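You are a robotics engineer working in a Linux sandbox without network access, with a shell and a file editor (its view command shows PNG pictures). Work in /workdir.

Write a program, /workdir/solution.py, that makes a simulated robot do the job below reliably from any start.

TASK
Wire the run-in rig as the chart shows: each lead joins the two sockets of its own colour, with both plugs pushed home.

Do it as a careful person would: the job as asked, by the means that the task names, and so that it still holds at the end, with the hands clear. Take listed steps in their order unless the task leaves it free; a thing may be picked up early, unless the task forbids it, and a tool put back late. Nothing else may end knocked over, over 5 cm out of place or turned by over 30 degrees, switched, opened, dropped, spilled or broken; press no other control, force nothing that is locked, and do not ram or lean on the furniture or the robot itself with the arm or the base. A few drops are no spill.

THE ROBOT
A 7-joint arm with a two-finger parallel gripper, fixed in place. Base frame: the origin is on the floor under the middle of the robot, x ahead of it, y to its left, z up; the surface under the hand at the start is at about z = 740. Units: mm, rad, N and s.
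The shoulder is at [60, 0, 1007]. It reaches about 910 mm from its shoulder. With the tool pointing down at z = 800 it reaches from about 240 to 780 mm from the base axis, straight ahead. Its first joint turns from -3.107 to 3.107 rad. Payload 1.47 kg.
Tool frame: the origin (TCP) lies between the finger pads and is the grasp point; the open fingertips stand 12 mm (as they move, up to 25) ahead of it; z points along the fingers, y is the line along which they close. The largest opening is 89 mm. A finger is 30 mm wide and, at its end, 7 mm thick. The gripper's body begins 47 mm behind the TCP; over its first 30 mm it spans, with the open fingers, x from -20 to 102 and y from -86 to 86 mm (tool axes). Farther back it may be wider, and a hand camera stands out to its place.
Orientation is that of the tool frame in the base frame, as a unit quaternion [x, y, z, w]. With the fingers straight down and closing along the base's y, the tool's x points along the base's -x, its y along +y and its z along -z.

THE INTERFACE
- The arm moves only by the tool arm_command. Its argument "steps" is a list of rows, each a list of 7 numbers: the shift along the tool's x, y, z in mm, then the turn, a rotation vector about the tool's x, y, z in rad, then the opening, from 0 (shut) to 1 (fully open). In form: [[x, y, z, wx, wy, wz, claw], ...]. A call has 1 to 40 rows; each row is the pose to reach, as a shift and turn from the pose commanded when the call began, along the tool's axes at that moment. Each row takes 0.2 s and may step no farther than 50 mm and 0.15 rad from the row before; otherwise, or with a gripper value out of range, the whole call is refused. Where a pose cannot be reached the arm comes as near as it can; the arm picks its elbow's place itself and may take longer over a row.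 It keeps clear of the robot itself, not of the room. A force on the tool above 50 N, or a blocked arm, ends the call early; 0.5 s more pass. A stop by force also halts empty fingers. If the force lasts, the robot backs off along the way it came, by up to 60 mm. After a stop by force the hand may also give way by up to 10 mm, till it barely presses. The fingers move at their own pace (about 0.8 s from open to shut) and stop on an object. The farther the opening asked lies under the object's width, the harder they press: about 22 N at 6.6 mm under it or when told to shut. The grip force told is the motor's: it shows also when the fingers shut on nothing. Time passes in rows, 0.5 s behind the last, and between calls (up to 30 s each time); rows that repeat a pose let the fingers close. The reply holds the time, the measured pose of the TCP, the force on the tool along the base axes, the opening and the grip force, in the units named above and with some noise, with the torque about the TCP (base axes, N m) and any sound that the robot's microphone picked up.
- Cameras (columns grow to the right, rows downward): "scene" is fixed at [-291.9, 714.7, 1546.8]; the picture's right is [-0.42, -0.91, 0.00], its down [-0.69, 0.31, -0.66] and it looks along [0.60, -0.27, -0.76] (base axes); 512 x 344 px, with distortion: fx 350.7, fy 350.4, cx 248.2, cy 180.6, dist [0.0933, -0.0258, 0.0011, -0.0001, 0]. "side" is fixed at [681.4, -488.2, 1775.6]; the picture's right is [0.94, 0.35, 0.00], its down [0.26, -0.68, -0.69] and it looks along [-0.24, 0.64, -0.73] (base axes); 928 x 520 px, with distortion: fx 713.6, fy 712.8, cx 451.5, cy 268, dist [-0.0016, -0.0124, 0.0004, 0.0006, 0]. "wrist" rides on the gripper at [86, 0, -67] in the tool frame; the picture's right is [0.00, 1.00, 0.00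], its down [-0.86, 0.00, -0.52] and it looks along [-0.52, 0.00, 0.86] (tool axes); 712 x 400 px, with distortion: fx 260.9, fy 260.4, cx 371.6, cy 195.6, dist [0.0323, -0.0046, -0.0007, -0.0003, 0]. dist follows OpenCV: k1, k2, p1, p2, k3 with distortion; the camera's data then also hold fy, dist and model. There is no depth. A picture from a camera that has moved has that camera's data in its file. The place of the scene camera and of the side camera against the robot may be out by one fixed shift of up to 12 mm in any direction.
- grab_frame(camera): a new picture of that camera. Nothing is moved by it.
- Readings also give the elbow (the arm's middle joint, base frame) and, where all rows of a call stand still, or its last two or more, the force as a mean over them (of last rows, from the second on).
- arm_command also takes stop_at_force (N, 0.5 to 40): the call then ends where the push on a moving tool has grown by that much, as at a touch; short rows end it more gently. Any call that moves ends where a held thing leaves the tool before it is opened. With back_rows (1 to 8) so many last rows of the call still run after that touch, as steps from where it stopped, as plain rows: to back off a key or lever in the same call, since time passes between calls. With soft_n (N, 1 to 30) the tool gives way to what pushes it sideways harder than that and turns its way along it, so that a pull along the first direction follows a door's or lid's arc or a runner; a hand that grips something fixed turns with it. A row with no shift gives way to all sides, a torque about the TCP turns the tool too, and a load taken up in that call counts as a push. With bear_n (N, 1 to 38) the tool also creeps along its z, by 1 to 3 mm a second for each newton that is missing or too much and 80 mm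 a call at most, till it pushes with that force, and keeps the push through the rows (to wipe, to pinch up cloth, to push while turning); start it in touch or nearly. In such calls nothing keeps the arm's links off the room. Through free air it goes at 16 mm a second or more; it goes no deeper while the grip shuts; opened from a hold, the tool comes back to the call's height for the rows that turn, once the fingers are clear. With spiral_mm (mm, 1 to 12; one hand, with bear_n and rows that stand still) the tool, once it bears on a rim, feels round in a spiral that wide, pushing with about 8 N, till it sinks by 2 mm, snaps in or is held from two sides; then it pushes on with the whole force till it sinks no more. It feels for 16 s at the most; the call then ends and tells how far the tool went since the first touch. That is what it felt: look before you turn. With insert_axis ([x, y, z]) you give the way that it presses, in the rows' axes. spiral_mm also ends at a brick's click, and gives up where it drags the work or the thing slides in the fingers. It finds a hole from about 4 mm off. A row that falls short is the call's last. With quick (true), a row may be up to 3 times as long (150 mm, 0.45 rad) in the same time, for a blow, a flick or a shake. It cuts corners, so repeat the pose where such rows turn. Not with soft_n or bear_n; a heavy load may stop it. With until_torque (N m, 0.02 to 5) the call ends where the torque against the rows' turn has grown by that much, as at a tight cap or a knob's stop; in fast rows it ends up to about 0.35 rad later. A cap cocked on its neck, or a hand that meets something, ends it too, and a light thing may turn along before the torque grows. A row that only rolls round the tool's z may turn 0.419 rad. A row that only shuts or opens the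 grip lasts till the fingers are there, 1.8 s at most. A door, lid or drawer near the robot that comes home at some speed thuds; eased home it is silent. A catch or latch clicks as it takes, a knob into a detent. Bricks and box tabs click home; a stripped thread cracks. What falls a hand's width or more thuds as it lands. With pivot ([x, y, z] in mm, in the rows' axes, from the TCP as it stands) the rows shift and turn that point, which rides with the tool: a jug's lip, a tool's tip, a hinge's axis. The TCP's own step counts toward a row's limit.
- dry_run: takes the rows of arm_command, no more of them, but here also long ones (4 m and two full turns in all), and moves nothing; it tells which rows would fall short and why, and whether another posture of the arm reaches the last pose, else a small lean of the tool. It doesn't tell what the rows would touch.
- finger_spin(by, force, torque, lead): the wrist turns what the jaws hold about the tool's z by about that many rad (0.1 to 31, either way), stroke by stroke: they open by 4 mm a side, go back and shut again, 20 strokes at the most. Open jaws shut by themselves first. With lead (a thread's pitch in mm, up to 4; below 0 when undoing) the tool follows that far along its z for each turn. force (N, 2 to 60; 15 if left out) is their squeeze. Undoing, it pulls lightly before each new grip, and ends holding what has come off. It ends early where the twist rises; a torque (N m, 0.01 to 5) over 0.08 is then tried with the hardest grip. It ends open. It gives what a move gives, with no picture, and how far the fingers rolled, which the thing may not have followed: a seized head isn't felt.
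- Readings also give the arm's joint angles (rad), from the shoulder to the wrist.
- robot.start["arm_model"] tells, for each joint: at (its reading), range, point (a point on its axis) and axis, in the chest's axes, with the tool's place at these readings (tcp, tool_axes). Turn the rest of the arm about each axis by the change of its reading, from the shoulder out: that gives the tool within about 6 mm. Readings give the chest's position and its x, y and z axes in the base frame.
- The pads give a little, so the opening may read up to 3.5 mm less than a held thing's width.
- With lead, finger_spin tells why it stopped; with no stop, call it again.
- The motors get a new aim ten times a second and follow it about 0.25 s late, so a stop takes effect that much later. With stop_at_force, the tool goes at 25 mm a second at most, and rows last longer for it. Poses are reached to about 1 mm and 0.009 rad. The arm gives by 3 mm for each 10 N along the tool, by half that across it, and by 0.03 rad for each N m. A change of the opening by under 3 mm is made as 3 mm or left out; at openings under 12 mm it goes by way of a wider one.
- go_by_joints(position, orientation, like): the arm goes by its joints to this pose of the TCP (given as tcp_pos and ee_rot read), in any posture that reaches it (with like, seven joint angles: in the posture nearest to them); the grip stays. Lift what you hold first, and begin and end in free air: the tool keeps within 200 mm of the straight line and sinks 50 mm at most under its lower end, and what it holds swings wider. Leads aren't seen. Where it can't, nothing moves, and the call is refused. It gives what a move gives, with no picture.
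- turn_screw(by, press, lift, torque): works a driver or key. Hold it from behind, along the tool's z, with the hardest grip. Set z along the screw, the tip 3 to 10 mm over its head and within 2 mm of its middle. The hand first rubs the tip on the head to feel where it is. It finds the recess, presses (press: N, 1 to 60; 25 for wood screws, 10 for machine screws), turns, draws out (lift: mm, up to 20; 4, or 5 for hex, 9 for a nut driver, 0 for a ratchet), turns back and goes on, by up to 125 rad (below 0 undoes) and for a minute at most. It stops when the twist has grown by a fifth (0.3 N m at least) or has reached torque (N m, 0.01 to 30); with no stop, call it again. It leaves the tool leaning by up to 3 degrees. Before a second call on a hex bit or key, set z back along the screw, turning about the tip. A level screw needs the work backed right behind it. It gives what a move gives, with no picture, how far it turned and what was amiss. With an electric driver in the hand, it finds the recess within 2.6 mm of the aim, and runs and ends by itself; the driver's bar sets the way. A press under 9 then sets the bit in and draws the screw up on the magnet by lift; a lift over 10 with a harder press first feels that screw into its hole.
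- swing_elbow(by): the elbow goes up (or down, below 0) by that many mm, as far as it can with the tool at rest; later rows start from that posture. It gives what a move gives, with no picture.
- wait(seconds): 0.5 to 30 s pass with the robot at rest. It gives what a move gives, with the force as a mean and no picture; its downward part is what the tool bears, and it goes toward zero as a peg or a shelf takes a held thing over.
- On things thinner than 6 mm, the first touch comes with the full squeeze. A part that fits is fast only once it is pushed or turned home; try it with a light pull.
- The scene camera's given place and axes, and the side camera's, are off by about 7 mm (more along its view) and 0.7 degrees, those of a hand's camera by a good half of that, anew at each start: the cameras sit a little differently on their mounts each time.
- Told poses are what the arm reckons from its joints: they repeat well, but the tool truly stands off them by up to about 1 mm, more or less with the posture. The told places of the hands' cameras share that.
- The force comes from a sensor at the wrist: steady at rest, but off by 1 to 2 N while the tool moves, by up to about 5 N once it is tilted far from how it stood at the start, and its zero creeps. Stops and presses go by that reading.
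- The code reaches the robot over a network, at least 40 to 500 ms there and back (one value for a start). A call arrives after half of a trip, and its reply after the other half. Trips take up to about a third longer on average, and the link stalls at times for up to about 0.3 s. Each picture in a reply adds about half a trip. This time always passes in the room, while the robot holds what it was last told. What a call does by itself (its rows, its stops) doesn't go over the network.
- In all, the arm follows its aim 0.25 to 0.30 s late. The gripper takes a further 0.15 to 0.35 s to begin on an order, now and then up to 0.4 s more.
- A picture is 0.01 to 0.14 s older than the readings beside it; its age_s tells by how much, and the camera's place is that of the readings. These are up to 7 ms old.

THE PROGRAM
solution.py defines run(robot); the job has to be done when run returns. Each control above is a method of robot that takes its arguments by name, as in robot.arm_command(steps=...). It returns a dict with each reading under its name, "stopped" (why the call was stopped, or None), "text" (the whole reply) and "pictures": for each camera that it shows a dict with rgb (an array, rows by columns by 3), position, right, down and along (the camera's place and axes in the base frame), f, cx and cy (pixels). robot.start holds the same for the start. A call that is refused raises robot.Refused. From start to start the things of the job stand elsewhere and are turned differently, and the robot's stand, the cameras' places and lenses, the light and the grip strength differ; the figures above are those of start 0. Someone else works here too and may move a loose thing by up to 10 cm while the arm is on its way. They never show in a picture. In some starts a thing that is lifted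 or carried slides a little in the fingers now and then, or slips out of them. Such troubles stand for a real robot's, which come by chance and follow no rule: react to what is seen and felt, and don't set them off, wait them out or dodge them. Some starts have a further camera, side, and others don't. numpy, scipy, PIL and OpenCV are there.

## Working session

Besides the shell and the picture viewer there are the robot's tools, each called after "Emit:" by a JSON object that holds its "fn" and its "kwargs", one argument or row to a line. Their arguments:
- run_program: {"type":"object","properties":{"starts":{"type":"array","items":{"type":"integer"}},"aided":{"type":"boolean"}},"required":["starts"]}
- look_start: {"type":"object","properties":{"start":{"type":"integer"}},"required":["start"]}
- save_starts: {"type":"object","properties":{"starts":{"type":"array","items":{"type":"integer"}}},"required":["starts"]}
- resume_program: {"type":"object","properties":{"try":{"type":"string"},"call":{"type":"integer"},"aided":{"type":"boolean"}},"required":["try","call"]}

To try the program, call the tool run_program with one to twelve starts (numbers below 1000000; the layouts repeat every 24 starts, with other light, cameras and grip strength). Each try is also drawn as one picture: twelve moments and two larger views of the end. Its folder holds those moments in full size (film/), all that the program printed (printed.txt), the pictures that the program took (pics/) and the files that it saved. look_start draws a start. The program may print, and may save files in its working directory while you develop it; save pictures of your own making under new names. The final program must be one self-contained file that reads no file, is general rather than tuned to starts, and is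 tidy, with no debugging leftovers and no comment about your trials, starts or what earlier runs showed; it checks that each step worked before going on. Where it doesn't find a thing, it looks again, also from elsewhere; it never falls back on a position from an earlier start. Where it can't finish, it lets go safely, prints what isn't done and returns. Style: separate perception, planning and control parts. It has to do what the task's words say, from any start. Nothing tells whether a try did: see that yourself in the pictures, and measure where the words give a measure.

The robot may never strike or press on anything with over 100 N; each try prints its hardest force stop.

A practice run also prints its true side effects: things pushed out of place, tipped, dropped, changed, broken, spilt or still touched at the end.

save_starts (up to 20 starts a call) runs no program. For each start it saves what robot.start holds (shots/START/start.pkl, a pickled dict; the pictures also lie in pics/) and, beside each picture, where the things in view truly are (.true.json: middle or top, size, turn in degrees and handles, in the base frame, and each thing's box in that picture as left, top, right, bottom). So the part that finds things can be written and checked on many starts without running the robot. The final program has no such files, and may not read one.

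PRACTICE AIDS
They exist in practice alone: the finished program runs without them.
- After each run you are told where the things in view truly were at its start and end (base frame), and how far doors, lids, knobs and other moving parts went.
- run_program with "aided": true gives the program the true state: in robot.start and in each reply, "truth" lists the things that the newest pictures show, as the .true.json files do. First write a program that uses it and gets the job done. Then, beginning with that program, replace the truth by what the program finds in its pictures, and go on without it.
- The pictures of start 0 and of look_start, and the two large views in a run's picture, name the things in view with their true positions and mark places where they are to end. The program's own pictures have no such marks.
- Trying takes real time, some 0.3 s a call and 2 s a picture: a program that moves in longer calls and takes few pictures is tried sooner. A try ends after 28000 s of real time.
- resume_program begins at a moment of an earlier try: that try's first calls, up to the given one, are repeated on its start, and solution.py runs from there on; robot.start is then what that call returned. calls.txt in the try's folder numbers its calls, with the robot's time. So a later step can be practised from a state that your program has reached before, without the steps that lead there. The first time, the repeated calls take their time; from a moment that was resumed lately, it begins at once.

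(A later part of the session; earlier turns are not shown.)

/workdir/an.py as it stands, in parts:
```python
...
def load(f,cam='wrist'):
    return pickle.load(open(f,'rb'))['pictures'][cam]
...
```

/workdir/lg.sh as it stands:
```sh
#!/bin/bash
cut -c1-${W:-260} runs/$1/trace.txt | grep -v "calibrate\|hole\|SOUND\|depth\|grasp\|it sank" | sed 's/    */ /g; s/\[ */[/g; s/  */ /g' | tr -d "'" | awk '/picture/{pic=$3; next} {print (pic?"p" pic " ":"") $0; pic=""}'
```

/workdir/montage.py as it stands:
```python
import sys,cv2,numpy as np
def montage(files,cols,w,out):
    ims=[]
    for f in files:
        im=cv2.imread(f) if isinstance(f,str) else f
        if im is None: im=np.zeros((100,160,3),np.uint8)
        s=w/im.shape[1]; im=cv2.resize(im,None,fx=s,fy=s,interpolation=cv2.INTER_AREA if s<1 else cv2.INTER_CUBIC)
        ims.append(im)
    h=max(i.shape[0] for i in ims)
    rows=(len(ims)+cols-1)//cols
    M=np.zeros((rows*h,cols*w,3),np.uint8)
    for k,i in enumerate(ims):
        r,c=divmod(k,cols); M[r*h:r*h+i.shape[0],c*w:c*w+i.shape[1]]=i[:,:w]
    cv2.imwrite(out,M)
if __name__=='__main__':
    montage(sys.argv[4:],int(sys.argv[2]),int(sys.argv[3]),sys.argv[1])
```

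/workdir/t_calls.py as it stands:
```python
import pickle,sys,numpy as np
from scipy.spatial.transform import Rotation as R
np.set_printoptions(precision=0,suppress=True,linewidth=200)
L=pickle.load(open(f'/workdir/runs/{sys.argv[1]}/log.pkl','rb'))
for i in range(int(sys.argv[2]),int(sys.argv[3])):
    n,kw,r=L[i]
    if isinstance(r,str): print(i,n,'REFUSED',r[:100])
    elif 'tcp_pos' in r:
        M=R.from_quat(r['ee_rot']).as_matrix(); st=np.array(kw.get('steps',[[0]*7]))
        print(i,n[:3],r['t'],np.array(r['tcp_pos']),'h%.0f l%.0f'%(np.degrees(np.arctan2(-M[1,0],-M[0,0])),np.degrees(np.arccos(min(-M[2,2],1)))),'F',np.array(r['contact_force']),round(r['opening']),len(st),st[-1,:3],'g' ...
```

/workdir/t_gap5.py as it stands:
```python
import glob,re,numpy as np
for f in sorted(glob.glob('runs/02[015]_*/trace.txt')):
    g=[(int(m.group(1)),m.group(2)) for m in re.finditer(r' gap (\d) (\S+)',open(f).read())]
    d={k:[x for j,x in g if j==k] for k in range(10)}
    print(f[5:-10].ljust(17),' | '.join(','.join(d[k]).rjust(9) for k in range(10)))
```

Emit:
{"fn": "run_program", "kwargs": {
  "starts": [145,777001,217,241,78,201,57,224],
  "aided": true
}}

```text
start 145: the program ran to its end; ended at 696 s after 295 calls; force stops 0; side effects: none; picture: runs/026_start145/film.png
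truly, at the start (base frame, mm): red lead middle [175.0, 447.0, 744.0]; red plug middle [116.0, 553.0, 746.0], turned 1.0 degrees; red plug middle [236.0, 531.0, 746.0], turned 2.0 degrees; black lead middle [206.0, 475.0, 743.0]; black plug middle [211.0, 588.0, 746.0], turned -34.0 degrees; black plug middle [306.0, 522.0, 746.0], turned -33.0 degrees; yellow lead middle [307.0, 411.0, 743.0]; yellow plug middle [368.0, 513.0, 746.0], turned -70.0 degrees; yellow plug middle [407.0, 403.0, 746.0], turned -70.0 degrees; green lead middle [308.0, 260.0, 742.0]; green plug middle [323.0, 371.0, 747.0], turned -39.0 degrees; green plug middle [413.0, 299.0, 746.0], turned -39.0 degrees; blue lead middle [579.0, 188.0, 743.0]; blue plug middle [658.0, 267.0, 746.0], turned -76.0 degrees; blue plug middle [686.0, 154.0, 746.0], turned -76.0 degrees
truly, at the end (base frame, mm): red lead middle [255.0, 542.0, 773.0]; red plug middle [281.0, 649.0, 786.0], turned -45.0 degrees; red plug middle [362.0, 568.0, 786.0], turned -45.0 degrees; black lead middle [281.0, 516.0, 771.0]; black plug middle [307.0, 623.0, 786.0], turned -45.0 degrees; black plug middle [389.0, 542.0, 786.0], turned -45.0 degrees; yellow lead middle [462.0, 348.0, 767.0]; yellow plug middle [458.0, 472.0, 786.0], turned -45.0 degrees; yellow plug middle [570.0, 361.0, 786.0], turned -45.0 degrees; green lead middle [476.0, 327.0, 772.0]; green plug middle [484.0, 446.0, 786.0], turned -45.0 degrees; green plug middle [596.0, 335.0, 786.0], turned -45.0 degrees; blue lead middle [502.0, 300.0, 774.0]; blue plug middle [510.0, 420.0, 786.0], turned -45.0 degrees; blue plug middle [622.0, 309.0, 786.0], turned -45.0 degrees
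Trying again: a blue plug is not where it was seen
All ten plugs are home.

start 777001: the program ran to its end; ended at 711 s after 302 calls; force stops 0; side effects: none; picture: runs/026_start777001/film.png
truly, at the start (base frame, mm): red lead middle [175.0, 447.0, 744.0]; red plug middle [116.0, 553.0, 746.0], turned 1.0 degrees; red plug middle [236.0, 531.0, 746.0], turned 2.0 degrees; black lead middle [206.0, 475.0, 743.0]; black plug middle [211.0, 588.0, 746.0], turned -34.0 degrees; black plug middle [306.0, 522.0, 746.0], turned -33.0 degrees; yellow lead middle [307.0, 411.0, 743.0]; yellow plug middle [368.0, 513.0, 746.0], turned -70.0 degrees; yellow plug middle [407.0, 403.0, 746.0], turned -70.0 degrees; green lead middle [308.0, 260.0, 742.0]; green plug middle [323.0, 371.0, 747.0], turned -39.0 degrees; green plug middle [413.0, 299.0, 746.0], turned -39.0 degrees; blue lead middle [579.0, 188.0, 743.0]; blue plug middle [658.0, 267.0, 746.0], turned -76.0 degrees; blue plug middle [686.0, 154.0, 746.0], turned -76.0 degrees
truly, at the end (base frame, mm): red lead middle [255.0, 542.0, 772.0]; red plug middle [281.0, 649.0, 786.0], turned -45.0 degrees; red plug middle [362.0, 568.0, 786.0], turned -45.0 degrees; black lead middle [282.0, 516.0, 770.0]; black plug middle [307.0, 623.0, 786.0], turned -45.0 degrees; black plug middle [389.0, 542.0, 786.0], turned -45.0 degrees; yellow lead middle [462.0, 349.0, 762.0]; yellow plug middle [458.0, 472.0, 786.0], turned -45.0 degrees; yellow plug middle [570.0, 361.0, 786.0], turned -45.0 degrees; green lead middle [477.0, 327.0, 771.0]; green plug middle [484.0, 446.0, 786.0], turned -45.0 degrees; green plug middle [596.0, 335.0, 786.0], turned -45.0 degrees; blue lead middle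 [502.0, 300.0, 773.0]; blue plug middle [510.0, 420.0, 786.0], turned -45.0 degrees; blue plug middle [622.0, 309.0, 786.0], turned -45.0 degrees
Trying again: a blue plug is not where it was seen
All ten plugs are home.

start 217: the program ran to its end; ended at 834 s after 352 calls; force stops 0; side effects: none; picture: runs/026_start217/film.png
truly, at the start (base frame, mm): red lead middle [175.0, 447.0, 744.0]; red plug middle [116.0, 553.0, 746.0], turned 1.0 degrees; red plug middle [236.0, 531.0, 746.0], turned 2.0 degrees; black lead middle [206.0, 475.0, 743.0]; black plug middle [211.0, 588.0, 746.0], turned -34.0 degrees; black plug middle [306.0, 522.0, 746.0], turned -33.0 degrees; yellow lead middle [307.0, 411.0, 743.0]; yellow plug middle [368.0, 513.0, 746.0], turned -70.0 degrees; yellow plug middle [407.0, 403.0, 746.0], turned -70.0 degrees; green lead middle [308.0, 260.0, 742.0]; green plug middle [323.0, 371.0, 747.0], turned -39.0 degrees; green plug middle [413.0, 299.0, 746.0], turned -39.0 degrees; blue lead middle [579.0, 188.0, 743.0]; blue plug middle [658.0, 267.0, 746.0], turned -76.0 degrees; blue plug middle [686.0, 154.0, 746.0], turned -76.0 degrees
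truly, at the end (base frame, mm): red lead middle [255.0, 542.0, 773.0]; red plug middle [281.0, 649.0, 786.0], turned -45.0 degrees; red plug middle [362.0, 568.0, 786.0], turned -45.0 degrees; black lead middle [281.0, 516.0, 771.0]; black plug middle [307.0, 623.0, 786.0], turned -45.0 degrees; black plug middle [389.0, 542.0, 786.0], turned -45.0 degrees; yellow lead middle [459.0, 346.0, 777.0]; yellow plug middle [458.0, 472.0, 786.0], turned -45.0 degrees; yellow plug middle [570.0, 361.0, 786.0], turned -45.0 degrees; green lead middle [476.0, 326.0, 774.0]; green plug middle [484.0, 446.0, 786.0], turned -45.0 degrees; green plug middle [596.0, 335.0, 786.0], turned -45.0 degrees; blue lead middle [506.0, 347.0, 786.0]; blue plug middle [510.0, 420.0, 786.0], turned -44.0 degrees; blue plug middle [622.0, 308.0, 786.0], turned -45.0 degrees
Trying again: a blue plug is not where it was seen
Trying again: a green plug is not where it was seen
All ten plugs are home.

start 241: the program ran to its end; ended at 778 s after 324 calls; force stops 0; side effects: none; picture: runs/026_start241/film.png
truly, at the start (base frame, mm): red lead middle [175.0, 447.0, 744.0]; red plug middle [116.0, 553.0, 746.0], turned 1.0 degrees; red plug middle [236.0, 531.0, 746.0], turned 2.0 degrees; black lead middle [206.0, 475.0, 743.0]; black plug middle [211.0, 588.0, 746.0], turned -34.0 degrees; black plug middle [306.0, 522.0, 746.0], turned -33.0 degrees; yellow lead middle [307.0, 411.0, 743.0]; yellow plug middle [368.0, 513.0, 746.0], turned -70.0 degrees; yellow plug middle [407.0, 403.0, 746.0], turned -70.0 degrees; green lead middle [308.0, 260.0, 742.0]; green plug middle [323.0, 371.0, 747.0], turned -39.0 degrees; green plug middle [413.0, 299.0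, 746.0], turned -39.0 degrees; blue lead middle [579.0, 188.0, 743.0]; blue plug middle [658.0, 267.0, 746.0], turned -76.0 degrees; blue plug middle [686.0, 154.0, 746.0], turned -76.0 degrees
truly, at the end (base frame, mm): red lead middle [255.0, 542.0, 773.0]; red plug middle [281.0, 649.0, 786.0], turned -45.0 degrees; red plug middle [362.0, 568.0, 786.0], turned -45.0 degrees; black lead middle [281.0, 516.0, 771.0]; black plug middle [307.0, 623.0, 786.0], turned -45.0 degrees; black plug middle [389.0, 542.0, 786.0], turned -45.0 degrees; yellow lead middle [459.0, 346.0, 777.0]; yellow plug middle [458.0, 473.0, 786.0], turned -45.0 degrees; yellow plug middle [570.0, 361.0, 786.0], turned -45.0 degrees; green lead middle [476.0, 326.0, 774.0]; green plug middle [484.0, 446.0, 786.0], turned -45.0 degrees; green plug middle [596.0, 335.0, 786.0], turned -45.0 degrees; blue lead middle [515.0, 363.0, 782.0]; blue plug middle [510.0, 420.0, 786.0], turned -45.0 degrees; blue plug middle [622.0, 309.0, 786.0], turned -46.0 degrees
Trying again: a blue plug is not where it was seen
Trying again: a green plug is not where it was seen
All ten plugs are home.

start 78: the program ran to its end; ended at 694 s after 306 calls; force stops 0; side effects: none; picture: runs/026_start78/film.png
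truly, at the start (base frame, mm): red lead middle [194.0, 585.0, 743.0]; red plug middle [155.0, 690.0, 746.0], turned -11.0 degrees; red plug middle [269.0, 668.0, 746.0], turned -11.0 degrees; black lead middle [301.0, 428.0, 743.0]; black plug middle [292.0, 540.0, 746.0], turned -27.0 degrees; black plug middle [396.0, 487.0, 746.0], turned -27.0 degrees; yellow lead middle [440.0, 243.0, 743.0]; yellow plug middle [488.0, 344.0, 746.0], turned -57.0 degrees; yellow plug middle [551.0, 246.0, 746.0], turned -57.0 degrees; green lead middle [345.0, 205.0, 740.0]; green plug middle [385.0, 309.0, 746.0], turned -52.0 degrees; green plug middle [457.0, 218.0, 747.0], turned -52.0 degrees; blue lead middle [680.0, 53.0, 743.0]; blue plug middle [711.0, 160.0, 746.0], turned -47.0 degrees; blue plug middle [790.0, 75.0, 746.0], turned -47.0 degrees
truly, at the end (base frame, mm): red lead middle [326.0, 472.0, 770.0]; red plug middle [352.0, 578.0, 786.0], turned -45.0 degrees; red plug middle [433.0, 497.0, 786.0], turned -45.0 degrees; black lead middle [353.0, 445.0, 768.0]; black plug middle [378.0, 552.0, 786.0], turned -45.0 degrees; black plug middle [459.0, 471.0, 786.0], turned -45.0 degrees; yellow lead middle [521.0, 282.0, 770.0]; yellow plug middle [529.0, 402.0, 786.0], turned -45.0 degrees; yellow plug middle [640.0, 290.0, 786.0], turned -45.0 degrees; green lead middle [547.0, 256.0, 774.0]; green plug middle [555.0, 376.0, 786.0], turned -45.0 degrees; green plug middle [667.0, 264.0, 786.0], turned -45.0 degrees; blue lead middle [573.0, 230.0, 772.0]; blue plug middle [581.0, 349.0, 786.0], turned -45.0 degrees; blue plug middle [693.0, 238.0, 786.0], turned -45.0 degrees
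Trying again: a red plug is not where it was seen
Trying again: a blue plug is not where it was seen
All ten plugs are home.

start 201: the program ran to its end; ended at 787 s after 303 calls; force stops 0; side effects: none; picture: runs/026_start201/film.png
truly, at the start (base frame, mm): red lead middle [104.0, 576.0, 743.0]; red plug middle [65.0, 681.0, 746.0], turned -10.0 degrees; red plug middle [179.0, 660.0, 746.0], turned -10.0 degrees; black lead middle [231.0, 391.0, 743.0]; black plug middle [247.0, 502.0, 746.0], turned -40.0 degrees; black plug middle [337.0, 428.0, 746.0], turned -40.0 degrees; yellow lead middle [411.0, 266.0, 743.0]; yellow plug middle [414.0, 373.0, 746.0], turned -28.0 degrees; yellow plug middle [516.0, 318.0, 746.0], turned -28.0 degrees; green lead middle [342.0, 202.0, 743.0]; green plug middle [368.0, 311.0, 746.0], turned -45.0 degrees; green plug middle [450.0, 229.0, 746.0], turned -45.0 degrees; blue lead middle [622.0, 139.0, 743.0]; blue plug middle [619.0, 250.0, 746.0], turned -29.0 degrees; blue plug middle [720.0, 194.0, 746.0], turned -29.0 degrees
truly, at the end (base frame, mm): red lead middle [220.0, 507.0, 773.0]; red plug middle [246.0, 614.0, 786.0], turned -45.0 degrees; red plug middle [327.0, 533.0, 786.0], turned -45.0 degrees; black lead middle [246.0, 481.0, 771.0]; black plug middle [272.0, 588.0, 786.0], turned -45.0 degrees; black plug middle [353.0, 506.0, 786.0], turned -45.0 degrees; yellow lead middle [409.0, 324.0, 772.0]; yellow plug middle [423.0, 437.0, 786.0], turned -45.0 degrees; yellow plug middle [534.0, 325.0, 786.0], turned -45.0 degrees; green lead middle [439.0, 295.0, 774.0]; green plug middle [449.0, 411.0, 786.0], turned -45.0 degrees; green plug middle [561.0, 299.0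, 786.0], turned -45.0 degrees; blue lead middle [466.0, 276.0, 770.0]; blue plug middle [587.0, 273.0, 786.0], turned -45.0 degrees; blue plug middle [475.0, 385.0, 786.0], turned -45.0 degrees
All ten plugs are home.

start 57: the program ran to its end; ended at 873 s after 363 calls; force stops 0; side effects: none; picture: runs/026_start57/film.png
truly, at the start (base frame, mm): red lead middle [104.0, 576.0, 743.0]; red plug middle [65.0, 681.0, 746.0], turned -10.0 degrees; red plug middle [179.0, 660.0, 746.0], turned -10.0 degrees; black lead middle [231.0, 391.0, 743.0]; black plug middle [247.0, 502.0, 746.0], turned -40.0 degrees; black plug middle [337.0, 428.0, 746.0], turned -40.0 degrees; yellow lead middle [411.0, 266.0, 743.0]; yellow plug middle [414.0, 373.0, 746.0], turned -28.0 degrees; yellow plug middle [516.0, 318.0, 746.0], turned -28.0 degrees; green lead middle [342.0, 202.0, 743.0]; green plug middle [368.0, 311.0, 746.0], turned -45.0 degrees; green plug middle [450.0, 229.0, 746.0], turned -45.0 degrees; blue lead middle [622.0, 139.0, 743.0]; blue plug middle [619.0, 250.0, 746.0], turned -29.0 degrees; blue plug middle [720.0, 194.0, 746.0], turned -29.0 degrees
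truly, at the end (base frame, mm): red lead middle [220.0, 507.0, 772.0]; red plug middle [246.0, 614.0, 786.0], turned -45.0 degrees; red plug middle [327.0, 533.0, 786.0], turned -45.0 degrees; black lead middle [246.0, 481.0, 770.0]; black plug middle [272.0, 588.0, 786.0], turned -45.0 degrees; black plug middle [353.0, 506.0, 786.0], turned -45.0 degrees; yellow lead middle [409.0, 323.0, 771.0]; yellow plug middle [423.0, 437.0, 786.0], turned -45.0 degrees; yellow plug middle [534.0, 325.0, 786.0], turned -45.0 degrees; green lead middle [440.0, 292.0, 773.0]; green plug middle [449.0, 411.0, 786.0], turned -45.0 degrees; green plug middle [561.0, 299.0, 786.0], turned -45.0 degrees; blue lead middle [472.0, 271.0, 773.0]; blue plug middle [587.0, 273.0, 786.0], turned -45.0 degrees; blue plug middle [475.0, 385.0, 786.0], turned -45.0 degrees
All ten plugs are home.

start 224: the program ran to its end; ended at 911 s after 357 calls; force stops 0; side effects: none; picture: runs/026_start224/film.png
truly, at the start (base frame, mm): red lead middle [89.0, 590.0, 743.0]; red plug middle [126.0, 695.0, 746.0], turned -50.0 degrees; red plug middle [200.0, 606.0, 746.0], turned -50.0 degrees; black lead middle [211.0, 431.0, 743.0]; black plug middle [254.0, 535.0, 746.0], turned -53.0 degrees; black plug middle [323.0, 442.0, 746.0], turned -53.0 degrees; yellow lead middle [355.0, 291.0, 743.0]; yellow plug middle [354.0, 402.0, 746.0], turned -28.0 degrees; yellow plug middle [456.0, 346.0, 746.0], turned -33.0 degrees; green lead middle [383.0, 275.0, 744.0]; green plug middle [400.0, 385.0, 746.0], turned -39.0 degrees; green plug middle [489.0, 311.0, 746.0], turned -41.0 degrees; blue lead middle [564.0, 173.0, 743.0]; blue plug middle [552.0, 284.0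, 746.0], turned -25.0 degrees; blue plug middle [657.0, 235.0, 746.0], turned -25.0 degrees
truly, at the end (base frame, mm): red lead middle [290.0, 507.0, 772.0]; red plug middle [316.0, 614.0, 786.0], turned -45.0 degrees; red plug middle [398.0, 533.0, 786.0], turned -45.0 degrees; black lead middle [317.0, 481.0, 770.0]; black plug middle [343.0, 588.0, 786.0], turned -45.0 degrees; black plug middle [424.0, 506.0, 786.0], turned -45.0 degrees; yellow lead middle [485.0, 317.0, 772.0]; yellow plug middle [493.0, 437.0, 786.0], turned -45.0 degrees; yellow plug middle [605.0, 326.0, 786.0], turned -45.0 degrees; green lead middle [508.0, 294.0, 774.0]; green plug middle [519.0, 411.0, 786.0], turned -45.0 degrees; green plug middle [631.0, 299.0, 786.0], turned -45.0 degrees; blue lead middle [538.0, 265.0, 770.0]; blue plug middle [546.0, 385.0, 786.0], turned -45.0 degrees; blue plug middle [657.0, 273.0, 786.0], turned -45.0 degrees
Trying again: a red plug is not where it was seen
All ten plugs are home.
```

```bash
cd /workdir && sed -i 's/02\[015\]_/026_/' t_gap5.py && python3 t_gap5.py; grep -c "NO BODY\|NO PIN" runs/026*/trace.txt; grep -h "SOUND" runs/026*/trace.txt | cut -c8- | sort | uniq -c; ./lg.sh 026_start224 | sed -n 1,200p
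```

```text
026_start145       0.1,-0.1 |  0.0,-0.1 |  0.1,-0.1 |   0.5,0.0 | -0.1,-0.5 |  0.1,-0.3 | -0.2,-0.4 | -0.3,-0.1 |   0.3,0.0 |  0.0,-0.7
026_start201        0.0,0.0 | -0.1,-0.1 |   0.2,0.5 |  0.0,-0.1 | -0.6,-0.1 | -0.3,-0.7 | -0.7,-0.8 |   0.3,0.0 |  0.1,-0.5 | -0.2,-1.0
026_start217       0.2,-0.2 |  0.5,-0.1 | -0.1,-0.4 | 0.6,0.7,0.5 |  0.1,-0.1 | 10.4,9.6,9.7,0.6,0.3 | -0.1,-0.1 |  0.0,-0.1 |  0.3,-0.2 |   0.2,0.0
026_start224      0.5,0.6,0.3 |   0.5,0.5 |   0.4,0.0 |   0.4,0.1 |   0.2,0.2 |  0.1,-0.4 |  0.3,-0.1 |   0.2,0.2 |  -0.2,0.3 |   0.5,0.0
026_start241        0.4,0.2 |   0.3,0.1 |   0.0,0.1 |   0.1,0.0 |   0.1,0.4 |   0.3,0.2 | 0.1,0.8,-0.3 |   0.2,0.0 |  0.2,-0.2 |   0.1,0.1
026_start57        0.2,-0.1 |   0.3,0.0 |   0.2,0.4 |   0.3,0.2 |  0.0,-0.1 |   0.4,0.1 |  0.1,-0.3 |   0.3,0.1 |   0.5,0.2 |  -0.2,0.4
026_start777001     0.2,0.2 |  0.2,-0.2 |  0.2,-0.1 |  0.0,-0.1 |  0.1,-0.3 | -0.1,-0.3 | -0.6,-0.6 |  -0.1,0.2 |  0.0,-0.1 |   0.0,0.0
026_start78         0.5,0.4 | 0.7,0.9,0.5 |   0.2,0.2 |  0.3,-0.2 |  0.0,-0.4 | -0.2,-0.2 |  0.3,-0.5 |   0.2,0.2 |  0.1,-0.5 |  0.2,-0.2
runs/026_start145/trace.txt:0
runs/026_start201/trace.txt:0
runs/026_start217/trace.txt:1
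runs/026_start224/trace.txt:0
runs/026_start241/trace.txt:1
runs/026_start57/trace.txt:0
runs/026_start777001/trace.txt:0
runs/026_start78/trace.txt:0
     80    SOUND snap
p6  48.2 loose *red [-100.9 318. 6.6] h-5 0.98 | *red [-90.1 433.5 6.6] h-4 0.98 | *bla [-113.4 229.1 6.5] h-8 0.95 | *bla [-130.5 114.6 6.5] h-8 0.86 | *yel [-104.8 -47.8 6.5] h12 0.98 | *yel [-137.1 64. 6.5] h17 0.98 | *gre [-115.3 
 48.2 loose *red [-100.9 318.2 6.7] h-5 0.99 | *red [-89.9 433.8 6.6] h-4 0.98 | *bla [-130.1 115.2 6.9] h-9 0.97 | *bla [-112.9 229.6 6.6] h-8 0.95 | *yel [-136.7 65.4 8. ] h15 0.98 ; kept 5
 48.2 loose *bla [-130. 114.9 6.9] h-9 0.98 | *bla [-113.5 229.1 7.3] h-8 0.93 | *yel [-136.4 64.6 7. ] h16 0.98 | *yel [-111.8 -49. 7. ] h-176 0.55 | *gre [-115.2 20. 6.7] h5 0.98 | *gre [-104.7 -95.4 6.5] h1 0.97 | *blu [-80
 48.2 loose *yel [-104.1 -47. 6.9] h11 0.98 | *gre [-104.8 -94.5 6.9] h4 0.98 | *blu [-40.7 -267. 7. ] h16 0.99 | *blu [-79.8 -158.6 6.9] h19 0.98 ; kept 6
 48.2 loose *yel [-104. -47.1 7.5] h12 0.99 | *gre [-104.6 -94.7 6.7] h4 0.98 | *gre [-115.2 19.9 7.5] h7 0.97 | *blu [-79.9 -158.1 7.5] h17 0.98 ; kept 6
 48.2 loose *blu [-79.5 -158.9 6.6] h20 0.99 | *blu [-40.4 -267.9 6.7] h20 0.99 ; kept 8
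 48.2 MOVE (blue, [-40.4 -267.9 6.7] h20, 0.99, 9) [bla>yel, gre>yel]
 48.2 pick (body, set 8, 26.0, 1.5, lean 0, direct, , 0.0 0.0 0.5, [0. 2.4])
 90.6 by joints [0.461, 0.424, -0.159, 1.518, 0.066, 1.204, 2.302]
p7  93.8 loose *blu [-40.1 -268.4 6.7] h20 0.99 | *blu [-80.1 -159.7 7. ] h19 0.99 ; kept 8
 93.8 pick (body, set 8, 26.0, 1.5, lean 0, direct, , 0.6 0.6 0.6, [0. 2.4])
 108.5 shut 12.8 True force 15.3
p8  118.1 pin [-0.5 0. 0.3] pitch 0.7
p9  132.4 loose *blu [-80.6 -158.3 7.1] h1 0.98 ; kept 8
 132.4 gap 9 0.5
 132.4 MOVE (green, [-104.6 -94.7 6.7] h4, 0.98, 8) [bla>yel, gre>yel]
 132.4 pick (body, set 8, 26.0, 1.5, lean 0, direct, , 0.0 0.0 0.0, [0. 2.9])
p10  145.5 loose *gre [-104.1 -95. 6.6] h4 0.99 | *gre [-115.2 20. 6.8] h6 0.98 ; kept 7
 145.5 pick (body, set 8, 26.0, 1.5, lean 0, direct, , 0.0 0.0 0.0, [0. 2.9])
 159.4 shut 12.8 True force 15.1
p11  170.7 pin [-0. 0. -0.4] pitch -0.5
p12  184.8 loose *blu [-80.3 -157.8 6.8] h1 0.98 ; kept 7
 184.8 gap 8 -0.2
 184.8 MOVE (blue, [-80.3 -157.8 6.8] h1, 0.98, 6) [bla>yel, gre>yel]
 184.8 pick (body, set 8, 26.0, 1.5, lean 0, direct, , 0.4 0.4 0.4, [0. 2.9])
p13  195.9 loose *blu [-80.5 -157.8 6.8] h0 0.99 ; kept 7
 195.9 pick (body, set 8, 26.0, 1.5, lean 0, direct, , 2.0 2.0 2.0, [0. 2.9])
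 210.3 shut 13.2 True force 15.6
p14  220.0 pin [-0.4 -0. 0.9] pitch 1.5
p15  234.0 loose ; kept 7
 234.0 gap 6 0.3
 234.0 MOVE (black, [-130. 114.9 6.9] h-9, 0.98, 3) [bla>yel, gre>yel]
 234.0 pick (body, set 8, 26.0, 1.5, lean 0, direct, , 0.0 0.0 0.5, [0. -2.7])
 250.9 by joints [0.634, 0.145, 0.429, 1.915, -0.065, 1.1, -2.681]
p16  253.9 loose *bla [-130.4 114.9 7. ] h-9 0.98 | *bla [-113.7 229.1 6.9] h-8 0.96 ; kept 5
 253.9 pick (body, set 8, 26.0, 1.5, lean 0, direct, , 0.0 0.0 0.0, [0. -2.7])
 268.2 shut 13.2 True force 15.9
p17  278.0 pin [0.4 0. 0.5] pitch 0.5
p18  292.1 loose ; kept 6
 292.1 gap 3 0.4
 292.1 MOVE (black, [-113.7 229.1 6.9] h-8, 0.72, 1) [bla>yel, gre>yel]
 292.1 pick (body, set 8, 26.0, 1.5, lean 0, direct, , 0.0 0.0 0.0, [0. -2.5])
p19  306.6 loose *bla [-108.8 234.8 6.7] h30 0.97 ; kept 5
 306.6 pick (body, set 8, 26.0, 1.5, lean 0, direct, , 0.0 0.0 0.6, [0.4 -3. ])
p20  317.9 loose *bla [-109.3 234.2 7.2] h31 0.91 ; kept 5
 317.9 pick (body, set 8, 26.0, 1.5, lean 0, direct, , 0.0 0.0 0.1, [0.4 -3. ])
 332.7 shut 13.2 True force 15.3
p21  341.6 pin [0.8 0. 0.6] pitch 0.4
p22  355.7 loose ; kept 5
 355.7 gap 1 0.5
 355.7 MOVE (red, [-100.9 318.2 6.7] h-5, 0.99, 2) [gre>yel]
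 355.7 pick (body, set 8, 26.0, 1.5, lean 0, direct, , 0.0 0.0 0.0, [0. -2.5])
p23  367.1 loose *red [-101. 318.4 6.9] h-6 0.99 | *red [-90.6 433.7 7. ] h-6 0.99 ; kept 3
 367.1 pick (body, set 8, 26.0, 1.5, lean 0, direct, , 0.0 0.0 0.0, [0. -2.5])
 381.6 shut 12.8 True force 15.5
p24  396.1 pin [-0.6 0. 0.6] pitch 1.2
p25  410.3 loose ; kept 4
 410.3 gap 2 0.4
 410.3 MOVE (red, [-90.6 433.7 7. ] h-6, 0.74, 0) [gre>yel]
 410.3 pick (body, set 8, 26.0, 1.5, lean 0, direct, , 0.0 0.0 0.0, [0. -2.3])
p26  422.9 loose *red [-108. 357.8 7.2] h63 0.99 ; kept 3
 422.9 SETBACK a red plug is not where it was seen
 422.9 MOVE (red, [-108. 357.8 7.2] h63, 0.99, 0) [gre>yel]
 422.9 pick (body, set 8, 26.0, 1.5, lean 0, STAGE, , 0.0 0.0 4.0, [0. 2.7])
 439.1 by joints [1.531, 0.588, -0.195, 1.271, 0.113, 1.297, 2.601]
p27  442.2 loose *red [-108.3 357.6 6.9] h64 0.99 ; kept 3
 442.2 pick (body, set 8, 26.0, 1.5, lean 0, STAGE, , 0.0 0.0 3.5, [0. 2.6])
 456.8 shut 12.8 True force 14.7
 461.1 set down [-100. 300. 6.5] h30
p28  479.6 loose *red [-100.7 301.1 6.7] h39 0.99 ; kept 3
 479.6 MOVE (red, [-100.7 301.1 6.7] h39, 0.99, 0) [gre>yel]
 479.6 pick (body, set 8, 26.0, 1.5, lean 0, direct, , 0.0 0.0 0.7, [0.5 -3. ])
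 498.9 by joints [0.599, 0.733, 1.075, 1.41, -0.648, 1.374, -2.929]
p29  501.9 loose *red [-100.8 301.1 6.7] h40 0.99 ; kept 3
 501.9 pick (body, set 8, 26.0, 1.5, lean 0, direct, , 0.0 0.0 0.2, [0.6 -3. ])
 516.7 shut 12.8 True force 15.8
p30  526.1 pin [-0.5 0. 0.8] pitch 1.5
p31  540.2 loose ; kept 3
 540.2 gap 0 0.5
 540.2 MOVE (yellow, [-104. -47.1 7.5] h12, 0.99, 7) [gre>yel]
 540.2 pick (body, set 8, 26.0, 1.5, lean 0, direct, , 0.2 0.2 0.7, [0. 2.9])
 555.5 by joints [1.114, 0.183, -0.429, 1.868, 0.084, 1.112, 2.801]
p32  558.5 loose *yel [-136.6 64.3 6.9] h17 0.99 | *yel [-104. -47.2 6.8] h12 0.99 ; kept 1
 558.5 pick (body, set 8, 26.0, 5.3, lean 0, direct, , 1.0 1.0 1.0, [0. 2.9])
 573.7 shut 12.8 True force 15.1
p33  585.0 pin [0. 0. 0.5] pitch 0.7
p34  598.8 loose ; kept 2
 598.8 gap 7 0.2
 598.8 MOVE (yellow, [-136.6 64.3 6.9] h17, 0.74, 4) [gre>yel]
 598.8 pick (body, set 8, 26.0, 1.5, lean 0, direct, , 0.2 0.2 0.2, [-0. 3.])
p35  610.3 loose *yel [-131.5 56.5 7. ] h66 0.99 ; kept 1
 610.3 pick (body, set 8, 21.0, 1.5, lean 0, direct, , 0.0 0.4 1.0, [0. 2.1])
p36  622.6 loose *yel [-131.3 57.2 6.6] h67 0.99 ; kept 1
 622.6 pick (body, set 8, 26.0, 1.5, lean 0, direct, , 0.0 0.0 0.1, [0. 2.1])
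 637.2 shut 12.8 True force 15.3
p37  647.5 pin [-1.1 -0. 0.4] pitch 1.2
p38  661.8 loose *gre [-101.9 -6.7 6.8] h63 0.82 ; kept 0
 661.8 gap 4 0.2
 661.8 MOVE None []
p39  672.3 loose ; kept 1
 672.3 search green True
 672.3 MOVE None []
p40  679.0 loose ; kept 1
 679.0 search green True
 679.0 MOVE None []
p41  686.6 loose ; kept 1
 686.6 search green True
 686.6 MOVE None []
 694.1 SHORT call 264
 698.0 by joints [1.141, 0.571, -0.389, 1.311, 0.038, 1.644, 2.677]
 699.5 SHORT call 267
p42  704.5 loose ; kept 1
 704.5 search green True
 704.5 MOVE None []
p43  712.4 loose *gre [-102.1 -7. 6.7] h66 0.89 ; kept 0
 712.4 search green True
 712.4 MOVE (green, [-102.1 -7. 6.7] h66, 0.89, 5) []
 712.4 pick (cord, set 50, 26.0, 0.8, lean 0, STAGE, , 9.1 15.1 15.1, [0. 2.])
p44  720.5 loose *gre [-101.9 -6.2 6.4] h64 0.70 ; kept 0
 720.5 pick (cord, set 129, 21.0, 0.8, lean 0, STAGE, , 2.8 10.8 11.3, [0. 1.7])
p45  731.3 loose *gre [-101.9 -6.5 6.4] h64 0.53 ; kept 0
 731.3 pick (cord, set 129, 21.0, 0.8, lean 0, STAGE, , 4.4 12.4 12.4, [0. 1.6])
 748.1 shut 3.3 True force 23.9
 748.1 set down [-160. -20. 6.5] h65
 758.4 STOP call 291 force [3.0, 1.9, -0.3] 3.3
p46  769.1 loose ; kept 0
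p47  779.3 loose *gre [-92.6 -45.8 6.4] h47 0.98 ; kept 0
 779.3 search green True
 779.3 MOVE (green, [-92.6 -45.8 6.4] h47, 0.98, 5) []
 779.3 pick (body, set 8, 21.0, 1.5, lean 0, direct, , 1.6 2.0 2.0, [0. 2.2])
p48  787.3 loose *gre [-93. -45.1 6.4] h47 0.99 ; kept 0
 787.3 pick (body, set 8, 21.0, 1.5, lean 0, direct, , 1.6 2.0 2.0, [0. 2.3])
 803.4 shut 12.8 True force 15.4
p49  811.5 pin [0.2 -0. -0.9] pitch -1.5
p50  825.5 loose ; kept 0
 825.5 gap 5 0.1
 825.5 MOVE None []
p51  834.6 gap 8 0.3
 834.6 gap 9 0.0
 834.6 gap 7 0.2
p52  843.6 gap 4 0.2
 843.6 gap 5 -0.4
 843.6 gap 6 -0.1
p53  852.7 gap 2 0.0
 852.7 gap 3 0.1
p54  862.0 gap 0 0.6
 876.6 by joints [0.986, 0.428, 0.304, 1.527, -0.134, 1.204, -2.613]
 890.7 shut 13.2 True force 14.9
p55  903.8 gap 0 0.3
 903.8 gap 1 0.5
```

View /workdir/runs/026_start241/film.png

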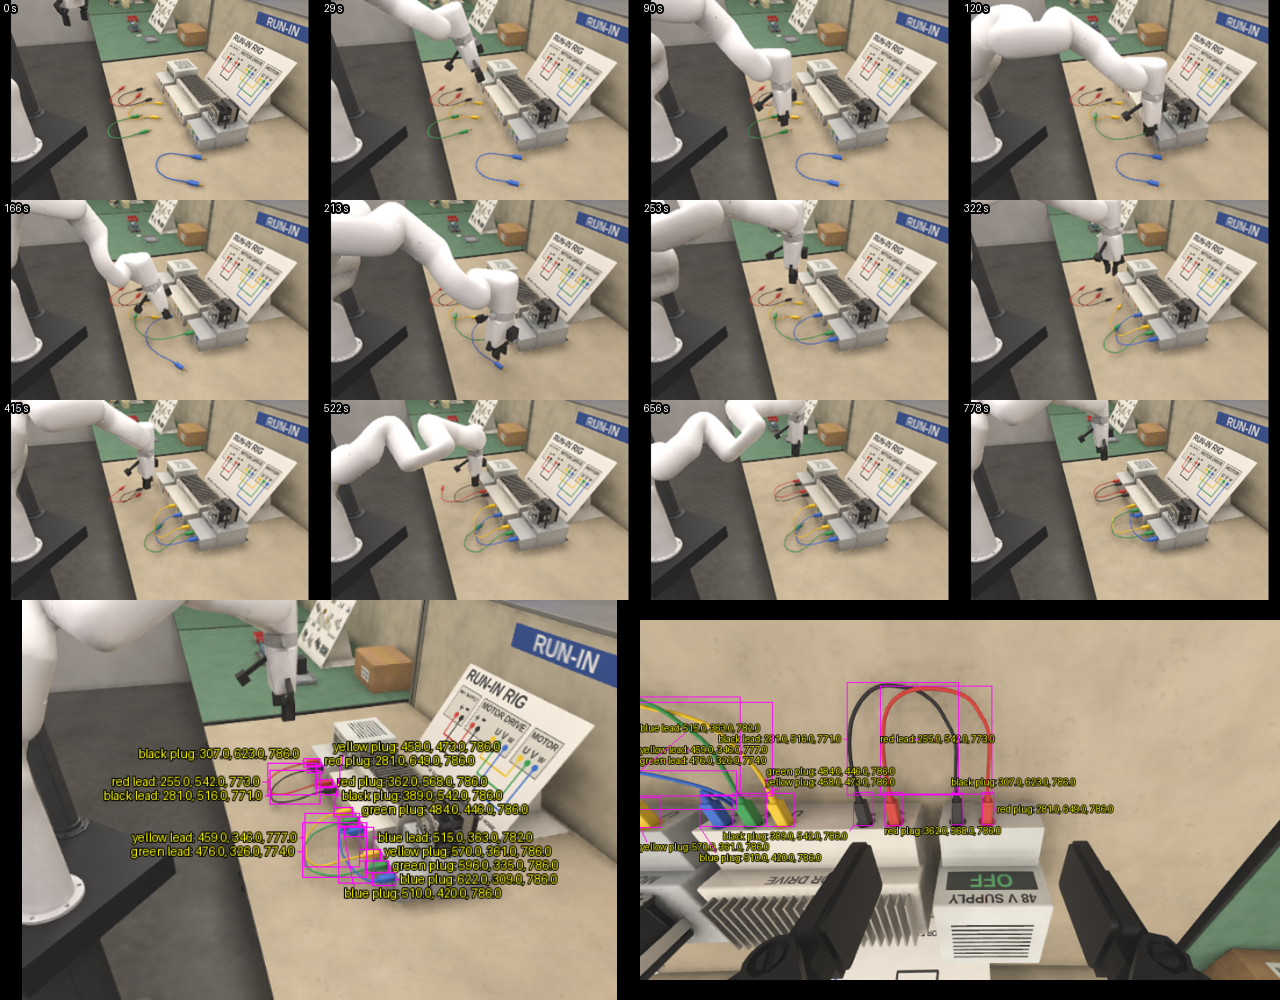

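```bash
cd /workdir && W=170 ./lg.sh 026_start217 | tail -42; W=170 ./lg.sh 026_start241 | tail -30; grep -n -B14 -A12 "gap 5 10.4" runs/026_start217/trace.txt | cut -c1-150
```

```text
 608.8 set down [-160. 260. 6.5] h30
p38  626.9 loose *red [-158.9 261.6 6.8] h52 0.99 ; kept 1
 626.9 MOVE (red, [-158.9 261.6 6.8] h52, 0.99, 0) []
 626.9 pick (body, set 8, 26.0, 1.5, lean 0, direct, , 0.0 0.0 0.8, [0.8 -3. ])
 642.5 by joints [0.459, 0.653, 1.223, 1.634, -0.628, 1.312, -3.058]
p39  645.0 loose *red [-158.7 261.7 7.1] h52 0.89 ; kept 1
 645.0 pick (body, set 8, 26.0, 1.5, lean 0, direct, , 0.0 0.0 0.3, [0.8 -3. ])
 661.6 shut 12.7 True force 27.9
p40  671.8 pin [0. 0. 0.5] pitch 0.8
p41  684.3 loose ; kept 1
 684.3 gap 0 0.2
 684.3 MOVE (green, [-98.2 -87.4 6.5] h36, 0.98, 5) []
 684.3 pick (body, set 8, 26.0, 5.3, lean 0, direct, , 6.5 6.5 7.1, [-0. 2.4])
 697.9 by joints [0.805, 0.195, -0.082, 1.834, 0.016, 1.115, 2.435]
p42  700.4 loose *gre [-98.9 -86. 6.7] h34 0.98 ; kept 0
 700.4 pick (body, set 8, 26.0, 5.3, lean 0, direct, , 5.2 5.2 5.3, [-0. 2.5])
 713.2 shut 12.7 True force 27.9
p43  721.5 NO BODY
 721.5 pin [4.4 -0. -2.8] pitch -6.7
 727.9 STOP call 298 force [0.0, -0.8, -0.2] 13.2
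 730.9 STOP call 300 force [1.1, 1.2, -0.3] 13.2
 736.4 STOP call 303 force [-0.7, -1.8, -3.2] 24.0
p44  739.8 loose ; kept 0
 739.8 gap 5 10.4
 742.3 STOP call 307 force [-1.5, -2.0, -6.6] 29.2
p46  759.9 gap 5 9.6
 759.9 gap 5 9.7
 778.0 shut 12.7 True force 28.0
 780.2 STOP call 326 force [-0.4, 1.0, 1.8] 12.7
p47  788.7 gap 5 0.6
 788.7 MOVE None []
p48  797.2 gap 8 -0.2
 797.2 gap 9 0.0
 797.2 gap 7 -0.1
p49  805.1 gap 4 -0.1
 805.1 gap 5 0.3
 805.1 gap 6 -0.1
p50  812.7 gap 2 -0.4
 812.7 gap 3 0.5
 825.9 by joints [1.047, 0.485, 0.302, 1.445, -0.15, 1.236, -2.566]
p51  828.4 gap 0 -0.2
 828.4 gap 1 -0.1
 611.2 pick (body, set 8, 26.0, 1.5, lean 0, direct, , 0.0 0.0 0.3, [0.8 -3. ])
 626.7 shut 12.9 True force 28.2
p39  637.1 pin [-0.4 0. 0.8] pitch 1.4
p40  649.5 loose ; kept 1
 649.5 gap 0 0.4
 649.5 MOVE (green, [-97.7 -87.2 6.5] h36, 0.98, 5) []
 649.5 pick (body, set 8, 26.0, 5.3, lean 0, direct, , 5.0 5.0 5.5, [-0. 2.5])
 663.1 by joints [0.81, 0.192, -0.086, 1.838, 0.017, 1.114, 2.438]
p41  665.7 loose *gre [-98.7 -86.2 6.5] h34 0.98 ; kept 0
 665.7 pick (body, set 8, 26.0, 5.3, lean 0, direct, , 5.2 5.2 5.2, [-0. 2.5])
 678.3 shut 12.9 True force 27.9
p42  686.6 NO BODY
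 686.6 pin [0.4 0. -0.9] pitch -1.5
 698.8 STOP call 284 force [-1.5, -2.6, -2.8] 24.1
p43  704.3 loose ; kept 0
 704.3 gap 5 0.3
 704.3 MOVE None []
p44  712.6 gap 8 -0.2
 712.6 gap 9 0.1
 712.6 gap 7 0.0
p45  720.6 gap 4 0.4
 720.6 gap 5 0.2
 720.6 gap 6 0.8
 737.7 shut 13.3 True force 27.5
p46  747.8 gap 6 -0.3
p47  756.3 gap 2 0.1
 756.3 gap 3 0.0
 769.6 by joints [1.028, 0.49, 0.326, 1.442, -0.159, 1.236, -2.555]
p48  772.1 gap 0 0.2
 772.1 gap 1 0.1
211- 700.4    pick ('body', 'set 8', 26.0, 5.3, 'lean 0', 'direct', '', '5.2 5.2 5.3', '[-0.   2.5]')
212- 713.2    shut 12.7 True force 27.9
213- 713.2    grasp [-8.1  0.  24.6]
214- 721.5    picture 43 call 295
215- 721.5    NO BODY
216- 721.5    pin [ 4.4 -0.  -2.8] pitch -6.7
217- 721.5    hole [ 0.   0.2 -0.4]
218- 725.5    depth [ 4.2 -0.3 -1.7] F [-3.  -1.1 -0.8]
219- 727.9    STOP call 298 force [0.0, -0.8, -0.2] 13.2
220- 730.9    STOP call 300 force [1.1, 1.2, -0.3] 13.2
221- 731.9    depth [12.5  0.  -4.2] F [ 2.   0.1 -0.3]
222- 736.4    STOP call 303 force [-0.7, -1.8, -3.2] 24.0
223- 739.8    picture 44 call 306
224- 739.8    loose  ; kept 0
225: 739.8    gap 5 10.4
226- 742.3    STOP call 307 force [-1.5, -2.0, -6.6] 29.2
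227- 752.4    picture 45 call 312
228- 759.9    picture 46 call 316
229- 759.9    gap 5 9.6
230- 759.9    gap 5 9.7
231- 778.0    shut 12.7 True force 28.0
232- 780.2    STOP call 326 force [-0.4, 1.0, 1.8] 12.7
233- 783.1    SOUND snap
234- 788.7    picture 47 call 332
235- 788.7    gap 5 0.6
236- 788.7 MOVE None []
237- 797.2    picture 48 call 336
```

```bash
cd /workdir && python3 - <<'EOF'
import glob,cv2
from montage import montage
ims=[]
for run,ks in (('026_start217',(42,43,44,47,49)),('026_start241',(41,42,43,45))):
    fs=sorted(glob.glob(f'runs/{run}/pics/*_wrist.png'))
    for k in ks:
        im=cv2.imread(fs[k]); cv2.putText(im,f'{run[-3:]} {k}',(8,28),0,1,(255,0,255),2); ims.append(im)
montage(ims,3,600,'tmp/m.png')
EOF
python3 t_calls.py 026_start217 292 332 | cut -c1-220; python3 - <<'EOF'
import pickle
L=pickle.load(open('/workdir/runs/026_start217/log.pkl','rb'))
for i in (298,300,326): print(i, L[i][2]['stopped'])
EOF
```

```text
292 arm 713.2 [450. 350. 771.] h79 l0 F [0. 1. 0.] 13 4 [0. 0. 0.] g None J [0.8, 0.5, -0.1, 2.0, 0.1, 0.7, 2.4]  
293 arm 717.1 [447. 346. 840.] h79 l0 F [-0.  1. -1.] 13 5 [  3.   2. -69.] g 7 J [0.9, 0.3, -0.1, 2.0, 0.1, 0.8, 2.5]  
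294 arm 721.5 [449. 412. 812.] h46 l0 F [ 2. -1. -0.] 13 6 [-64.  11.  29.] g 7 J [1.1, 0.5, -0.3, 1.8, 0.2, 0.8, 3.0]  
296 arm 722.9 [456. 419. 808.] h45 l7 F [ 1. -2. -0.] 13 1 [-11.   0.   2.] g 7 J [1.1, 0.5, -0.3, 1.9, 0.2, 0.6, 3.0]  
297 arm 725.5 [464. 427. 808.] h45 l6 F [-1. -3. -1.] 13 10 [-11.   0.   1.] g None J [1.0, 0.5, -0.3, 1.8, 0.2, 0.7, 3.0]  
298 arm 727.9 [469. 432. 808.] h45 l4 F [ 0. -1. -0.] 13 9 [-18.  -0.   2.] g 30 J [1.1, 0.6, -0.3, 1.8, 0.3, 0.8, 3.0] stopped in row 9: the force on the tool changed by as much a 
299 arm 729.0 [469. 432. 808.] h45 l4 F [0. 0. 0.] 13 2 [0. 0. 0.] g None J [1.1, 0.6, -0.3, 1.8, 0.3, 0.8, 3.0]  
300 arm 730.9 [470. 433. 807.] h45 l4 F [ 1.  1. -0.] 13 8 [-17.  -0.   0.] g 30 J [1.1, 0.6, -0.3, 1.8, 0.3, 0.8, 3.0] stopped in row 6: the force on the tool changed by as much a 
301 arm 731.9 [470. 433. 807.] h45 l4 F [ 1.  2. -0.] 13 2 [0. 0. 0.] g None J [1.1, 0.6, -0.3, 1.8, 0.3, 0.8, 3.0]  
302 arm 733.8 [470. 433. 807.] h45 l5 F [-0.  0.  0.] 24 4 [0. 0. 0.] g None J [1.1, 0.6, -0.3, 1.8, 0.3, 0.7, 3.0]  
303 arm 736.4 [469. 427. 841.] h45 l4 F [-1. -2. -3.] 24 2 [ -4.   0. -48.] g 8 J [1.1, 0.5, -0.4, 1.8, 0.2, 0.8, 3.0] stopped in row 2: the force on the tool changed by as much a 
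304 arm 738.5 [468. 426. 840.] h45 l4 F [-1. -0. -2.] 29 4 [0. 0. 0.] g None J [1.1, 0.5, -0.4, 1.8, 0.2, 0.8, 3.0]  
305 arm 739.8 [466. 425. 850.] h45 l3 F [-2. -3. -8.] 29 1 [ -1.   0. -14.] g 10 J [1.1, 0.5, -0.4, 1.8, 0.2, 0.9, 3.0]  
307 arm 742.3 [464. 421. 857.] h45 l2 F [-2. -2. -7.] 29 3 [  -6.    0. -105.] g 8 J [1.1, 0.5, -0.4, 1.7, 0.2, 0.9, 3.0] stopped in row 1: the force on the tool changed by as much a 
308 arm 745.0 [464. 421. 854.] h44 l2 F [-0. -0. -3.] 34 4 [0. 0. 0.] g None J [1.1, 0.5, -0.4, 1.7, 0.2, 0.9, 3.0]  
309 arm 749.5 [464. 422. 960.] h45 l3 F [-1.  0. -0.] 34 3 [ -3.   1. -98.] g 10 J [1.1, 0.4, -0.4, 1.6, 0.2, 1.1, 3.1]  
310 arm 751.2 [447. 452. 954.] h45 l0 F [ 0.  1. -0.] 89 2 [-9. 33.  5.] g None J [1.3, 0.5, -0.5, 1.5, 0.3, 1.2, 3.1]  
311 arm 752.4 [447. 452. 865.] h45 l0 F [-0.  1. -0.] 89 3 [ 0. -0. 90.] g None J [1.3, 0.6, -0.5, 1.6, 0.3, 1.0, 3.0]  
313 arm 757.4 [447. 452. 955.] h45 l0 F [-0.  1. -0.] 89 3 [  0.   0. -90.] g 8 J [1.3, 0.5, -0.5, 1.5, 0.2, 1.2, 3.1]  
314 arm 758.6 [490. 410. 955.] h45 l0 F [-0.  0. -0.] 89 3 [ -0. -60.   0.] g None J [1.2, 0.5, -0.5, 1.5, 0.3, 1.2, 3.0]  
315 arm 759.9 [489. 410. 865.] h45 l0 F [0. 0. 0.] 89 3 [-0.  0. 90.] g None J [1.2, 0.6, -0.5, 1.6, 0.3, 1.0, 2.9]  
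317 arm 764.4 [489. 411. 955.] h45 l0 F [-1.  1. -0.] 89 3 [  0.   0. -90.] g 8 J [1.2, 0.5, -0.5, 1.5, 0.2, 1.2, 3.0]  
318 arm 766.0 [470. 434. 955.] h45 l0 F [-0.  1. -0.] 24 2 [-4. 30.  0.] g None J [1.2, 0.5, -0.5, 1.5, 0.2, 1.2, 3.0]  
319 arm 767.5 [471. 433. 852.] h45 l0 F [-0.  1.  2.] 24 4 [ -0.  -0. 103.] g None J [1.2, 0.6, -0.5, 1.6, 0.3, 1.0, 3.0]  
320 arm 770.1 [471. 434. 806.] h45 l0 F [-0.  1.  1.] 24 3 [-0.  0. 45.] g 5 J [1.2, 0.7, -0.5, 1.7, 0.4, 0.9, 2.9]  
321 arm 771.6 [471. 434. 806.] h45 l0 F [-0.  1.  1.] 19 1 [0. 0. 0.] g None J [1.2, 0.7, -0.5, 1.7, 0.4, 0.9, 2.9]  
322 arm 773.0 [471. 434. 807.] h45 l0 F [-0.  1.  1.] 16 1 [0. 0. 0.] g None J [1.2, 0.7, -0.5, 1.7, 0.4, 0.9, 2.9]  
323 arm 774.4 [470. 434. 807.] h45 l0 F [0. 1. 0.] 13 1 [0. 0. 0.] g None J [1.2, 0.7, -0.5, 1.7, 0.4, 0.9, 2.9]  
324 arm 776.2 [470. 434. 807.] h45 l0 F [0. 0. 0.] 13 1 [0. 0. 0.] g None J [1.2, 0.7, -0.5, 1.7, 0.4, 0.9, 2.9]  
325 arm 778.0 [470. 434. 807.] h45 l0 F [-0.  0.  0.] 13 4 [0. 0. 0.] g None J [1.2, 0.7, -0.5, 1.7, 0.4, 0.9, 2.9]  
326 arm 780.2 [477. 441. 807.] h45 l2 F [-0.  1.  2.] 13 8 [-16.   0.  -0.] g 30 J [1.2, 0.7, -0.5, 1.6, 0.4, 1.0, 2.9] stopped in row 8: the force on the tool changed by as much a 
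327 arm 781.3 [477. 441. 807.] h45 l2 F [0. 2. 2.] 13 2 [0. 0. 0.] g None J [1.2, 0.7, -0.5, 1.6, 0.4, 1.0, 2.9]  
328 arm 783.1 [478. 442. 807.] h45 l1 F [-17. -16.  13.] 13 6 [-12.   0.   0.] g 30 J [1.2, 0.7, -0.5, 1.6, 0.4, 1.0, 2.9]  
329 arm 784.2 [478. 441. 806.] h45 l0 F [1. 2. 0.] 13 2 [10. -0. -0.] g None J [1.2, 0.7, -0.5, 1.6, 0.4, 0.9, 2.9]  
330 arm 786.1 [478. 441. 806.] h45 l0 F [-1.  1.  0.] 24 4 [0. 0. 0.] g None J [1.2, 0.7, -0.5, 1.6, 0.4, 0.9, 2.9]  
331 arm 788.7 [478. 441. 855.] h45 l0 F [-0.  1. -0.] 24 2 [  0.  -0. -48.] g 8 J [1.2, 0.6, -0.5, 1.6, 0.3, 1.0, 3.0]  
298 stopped in row 9: the force on the tool changed by as much as was asked; the commanded pose now lies on the row's line, as far along as the tool got
300 stopped in row 6: the force on the tool changed by as much as was asked; the commanded pose now lies on the row's line, as far along as the tool got
326 stopped in row 8: the force on the tool changed by as much as was asked; the commanded pose now lies on the row's line, as far along as the tool got
```

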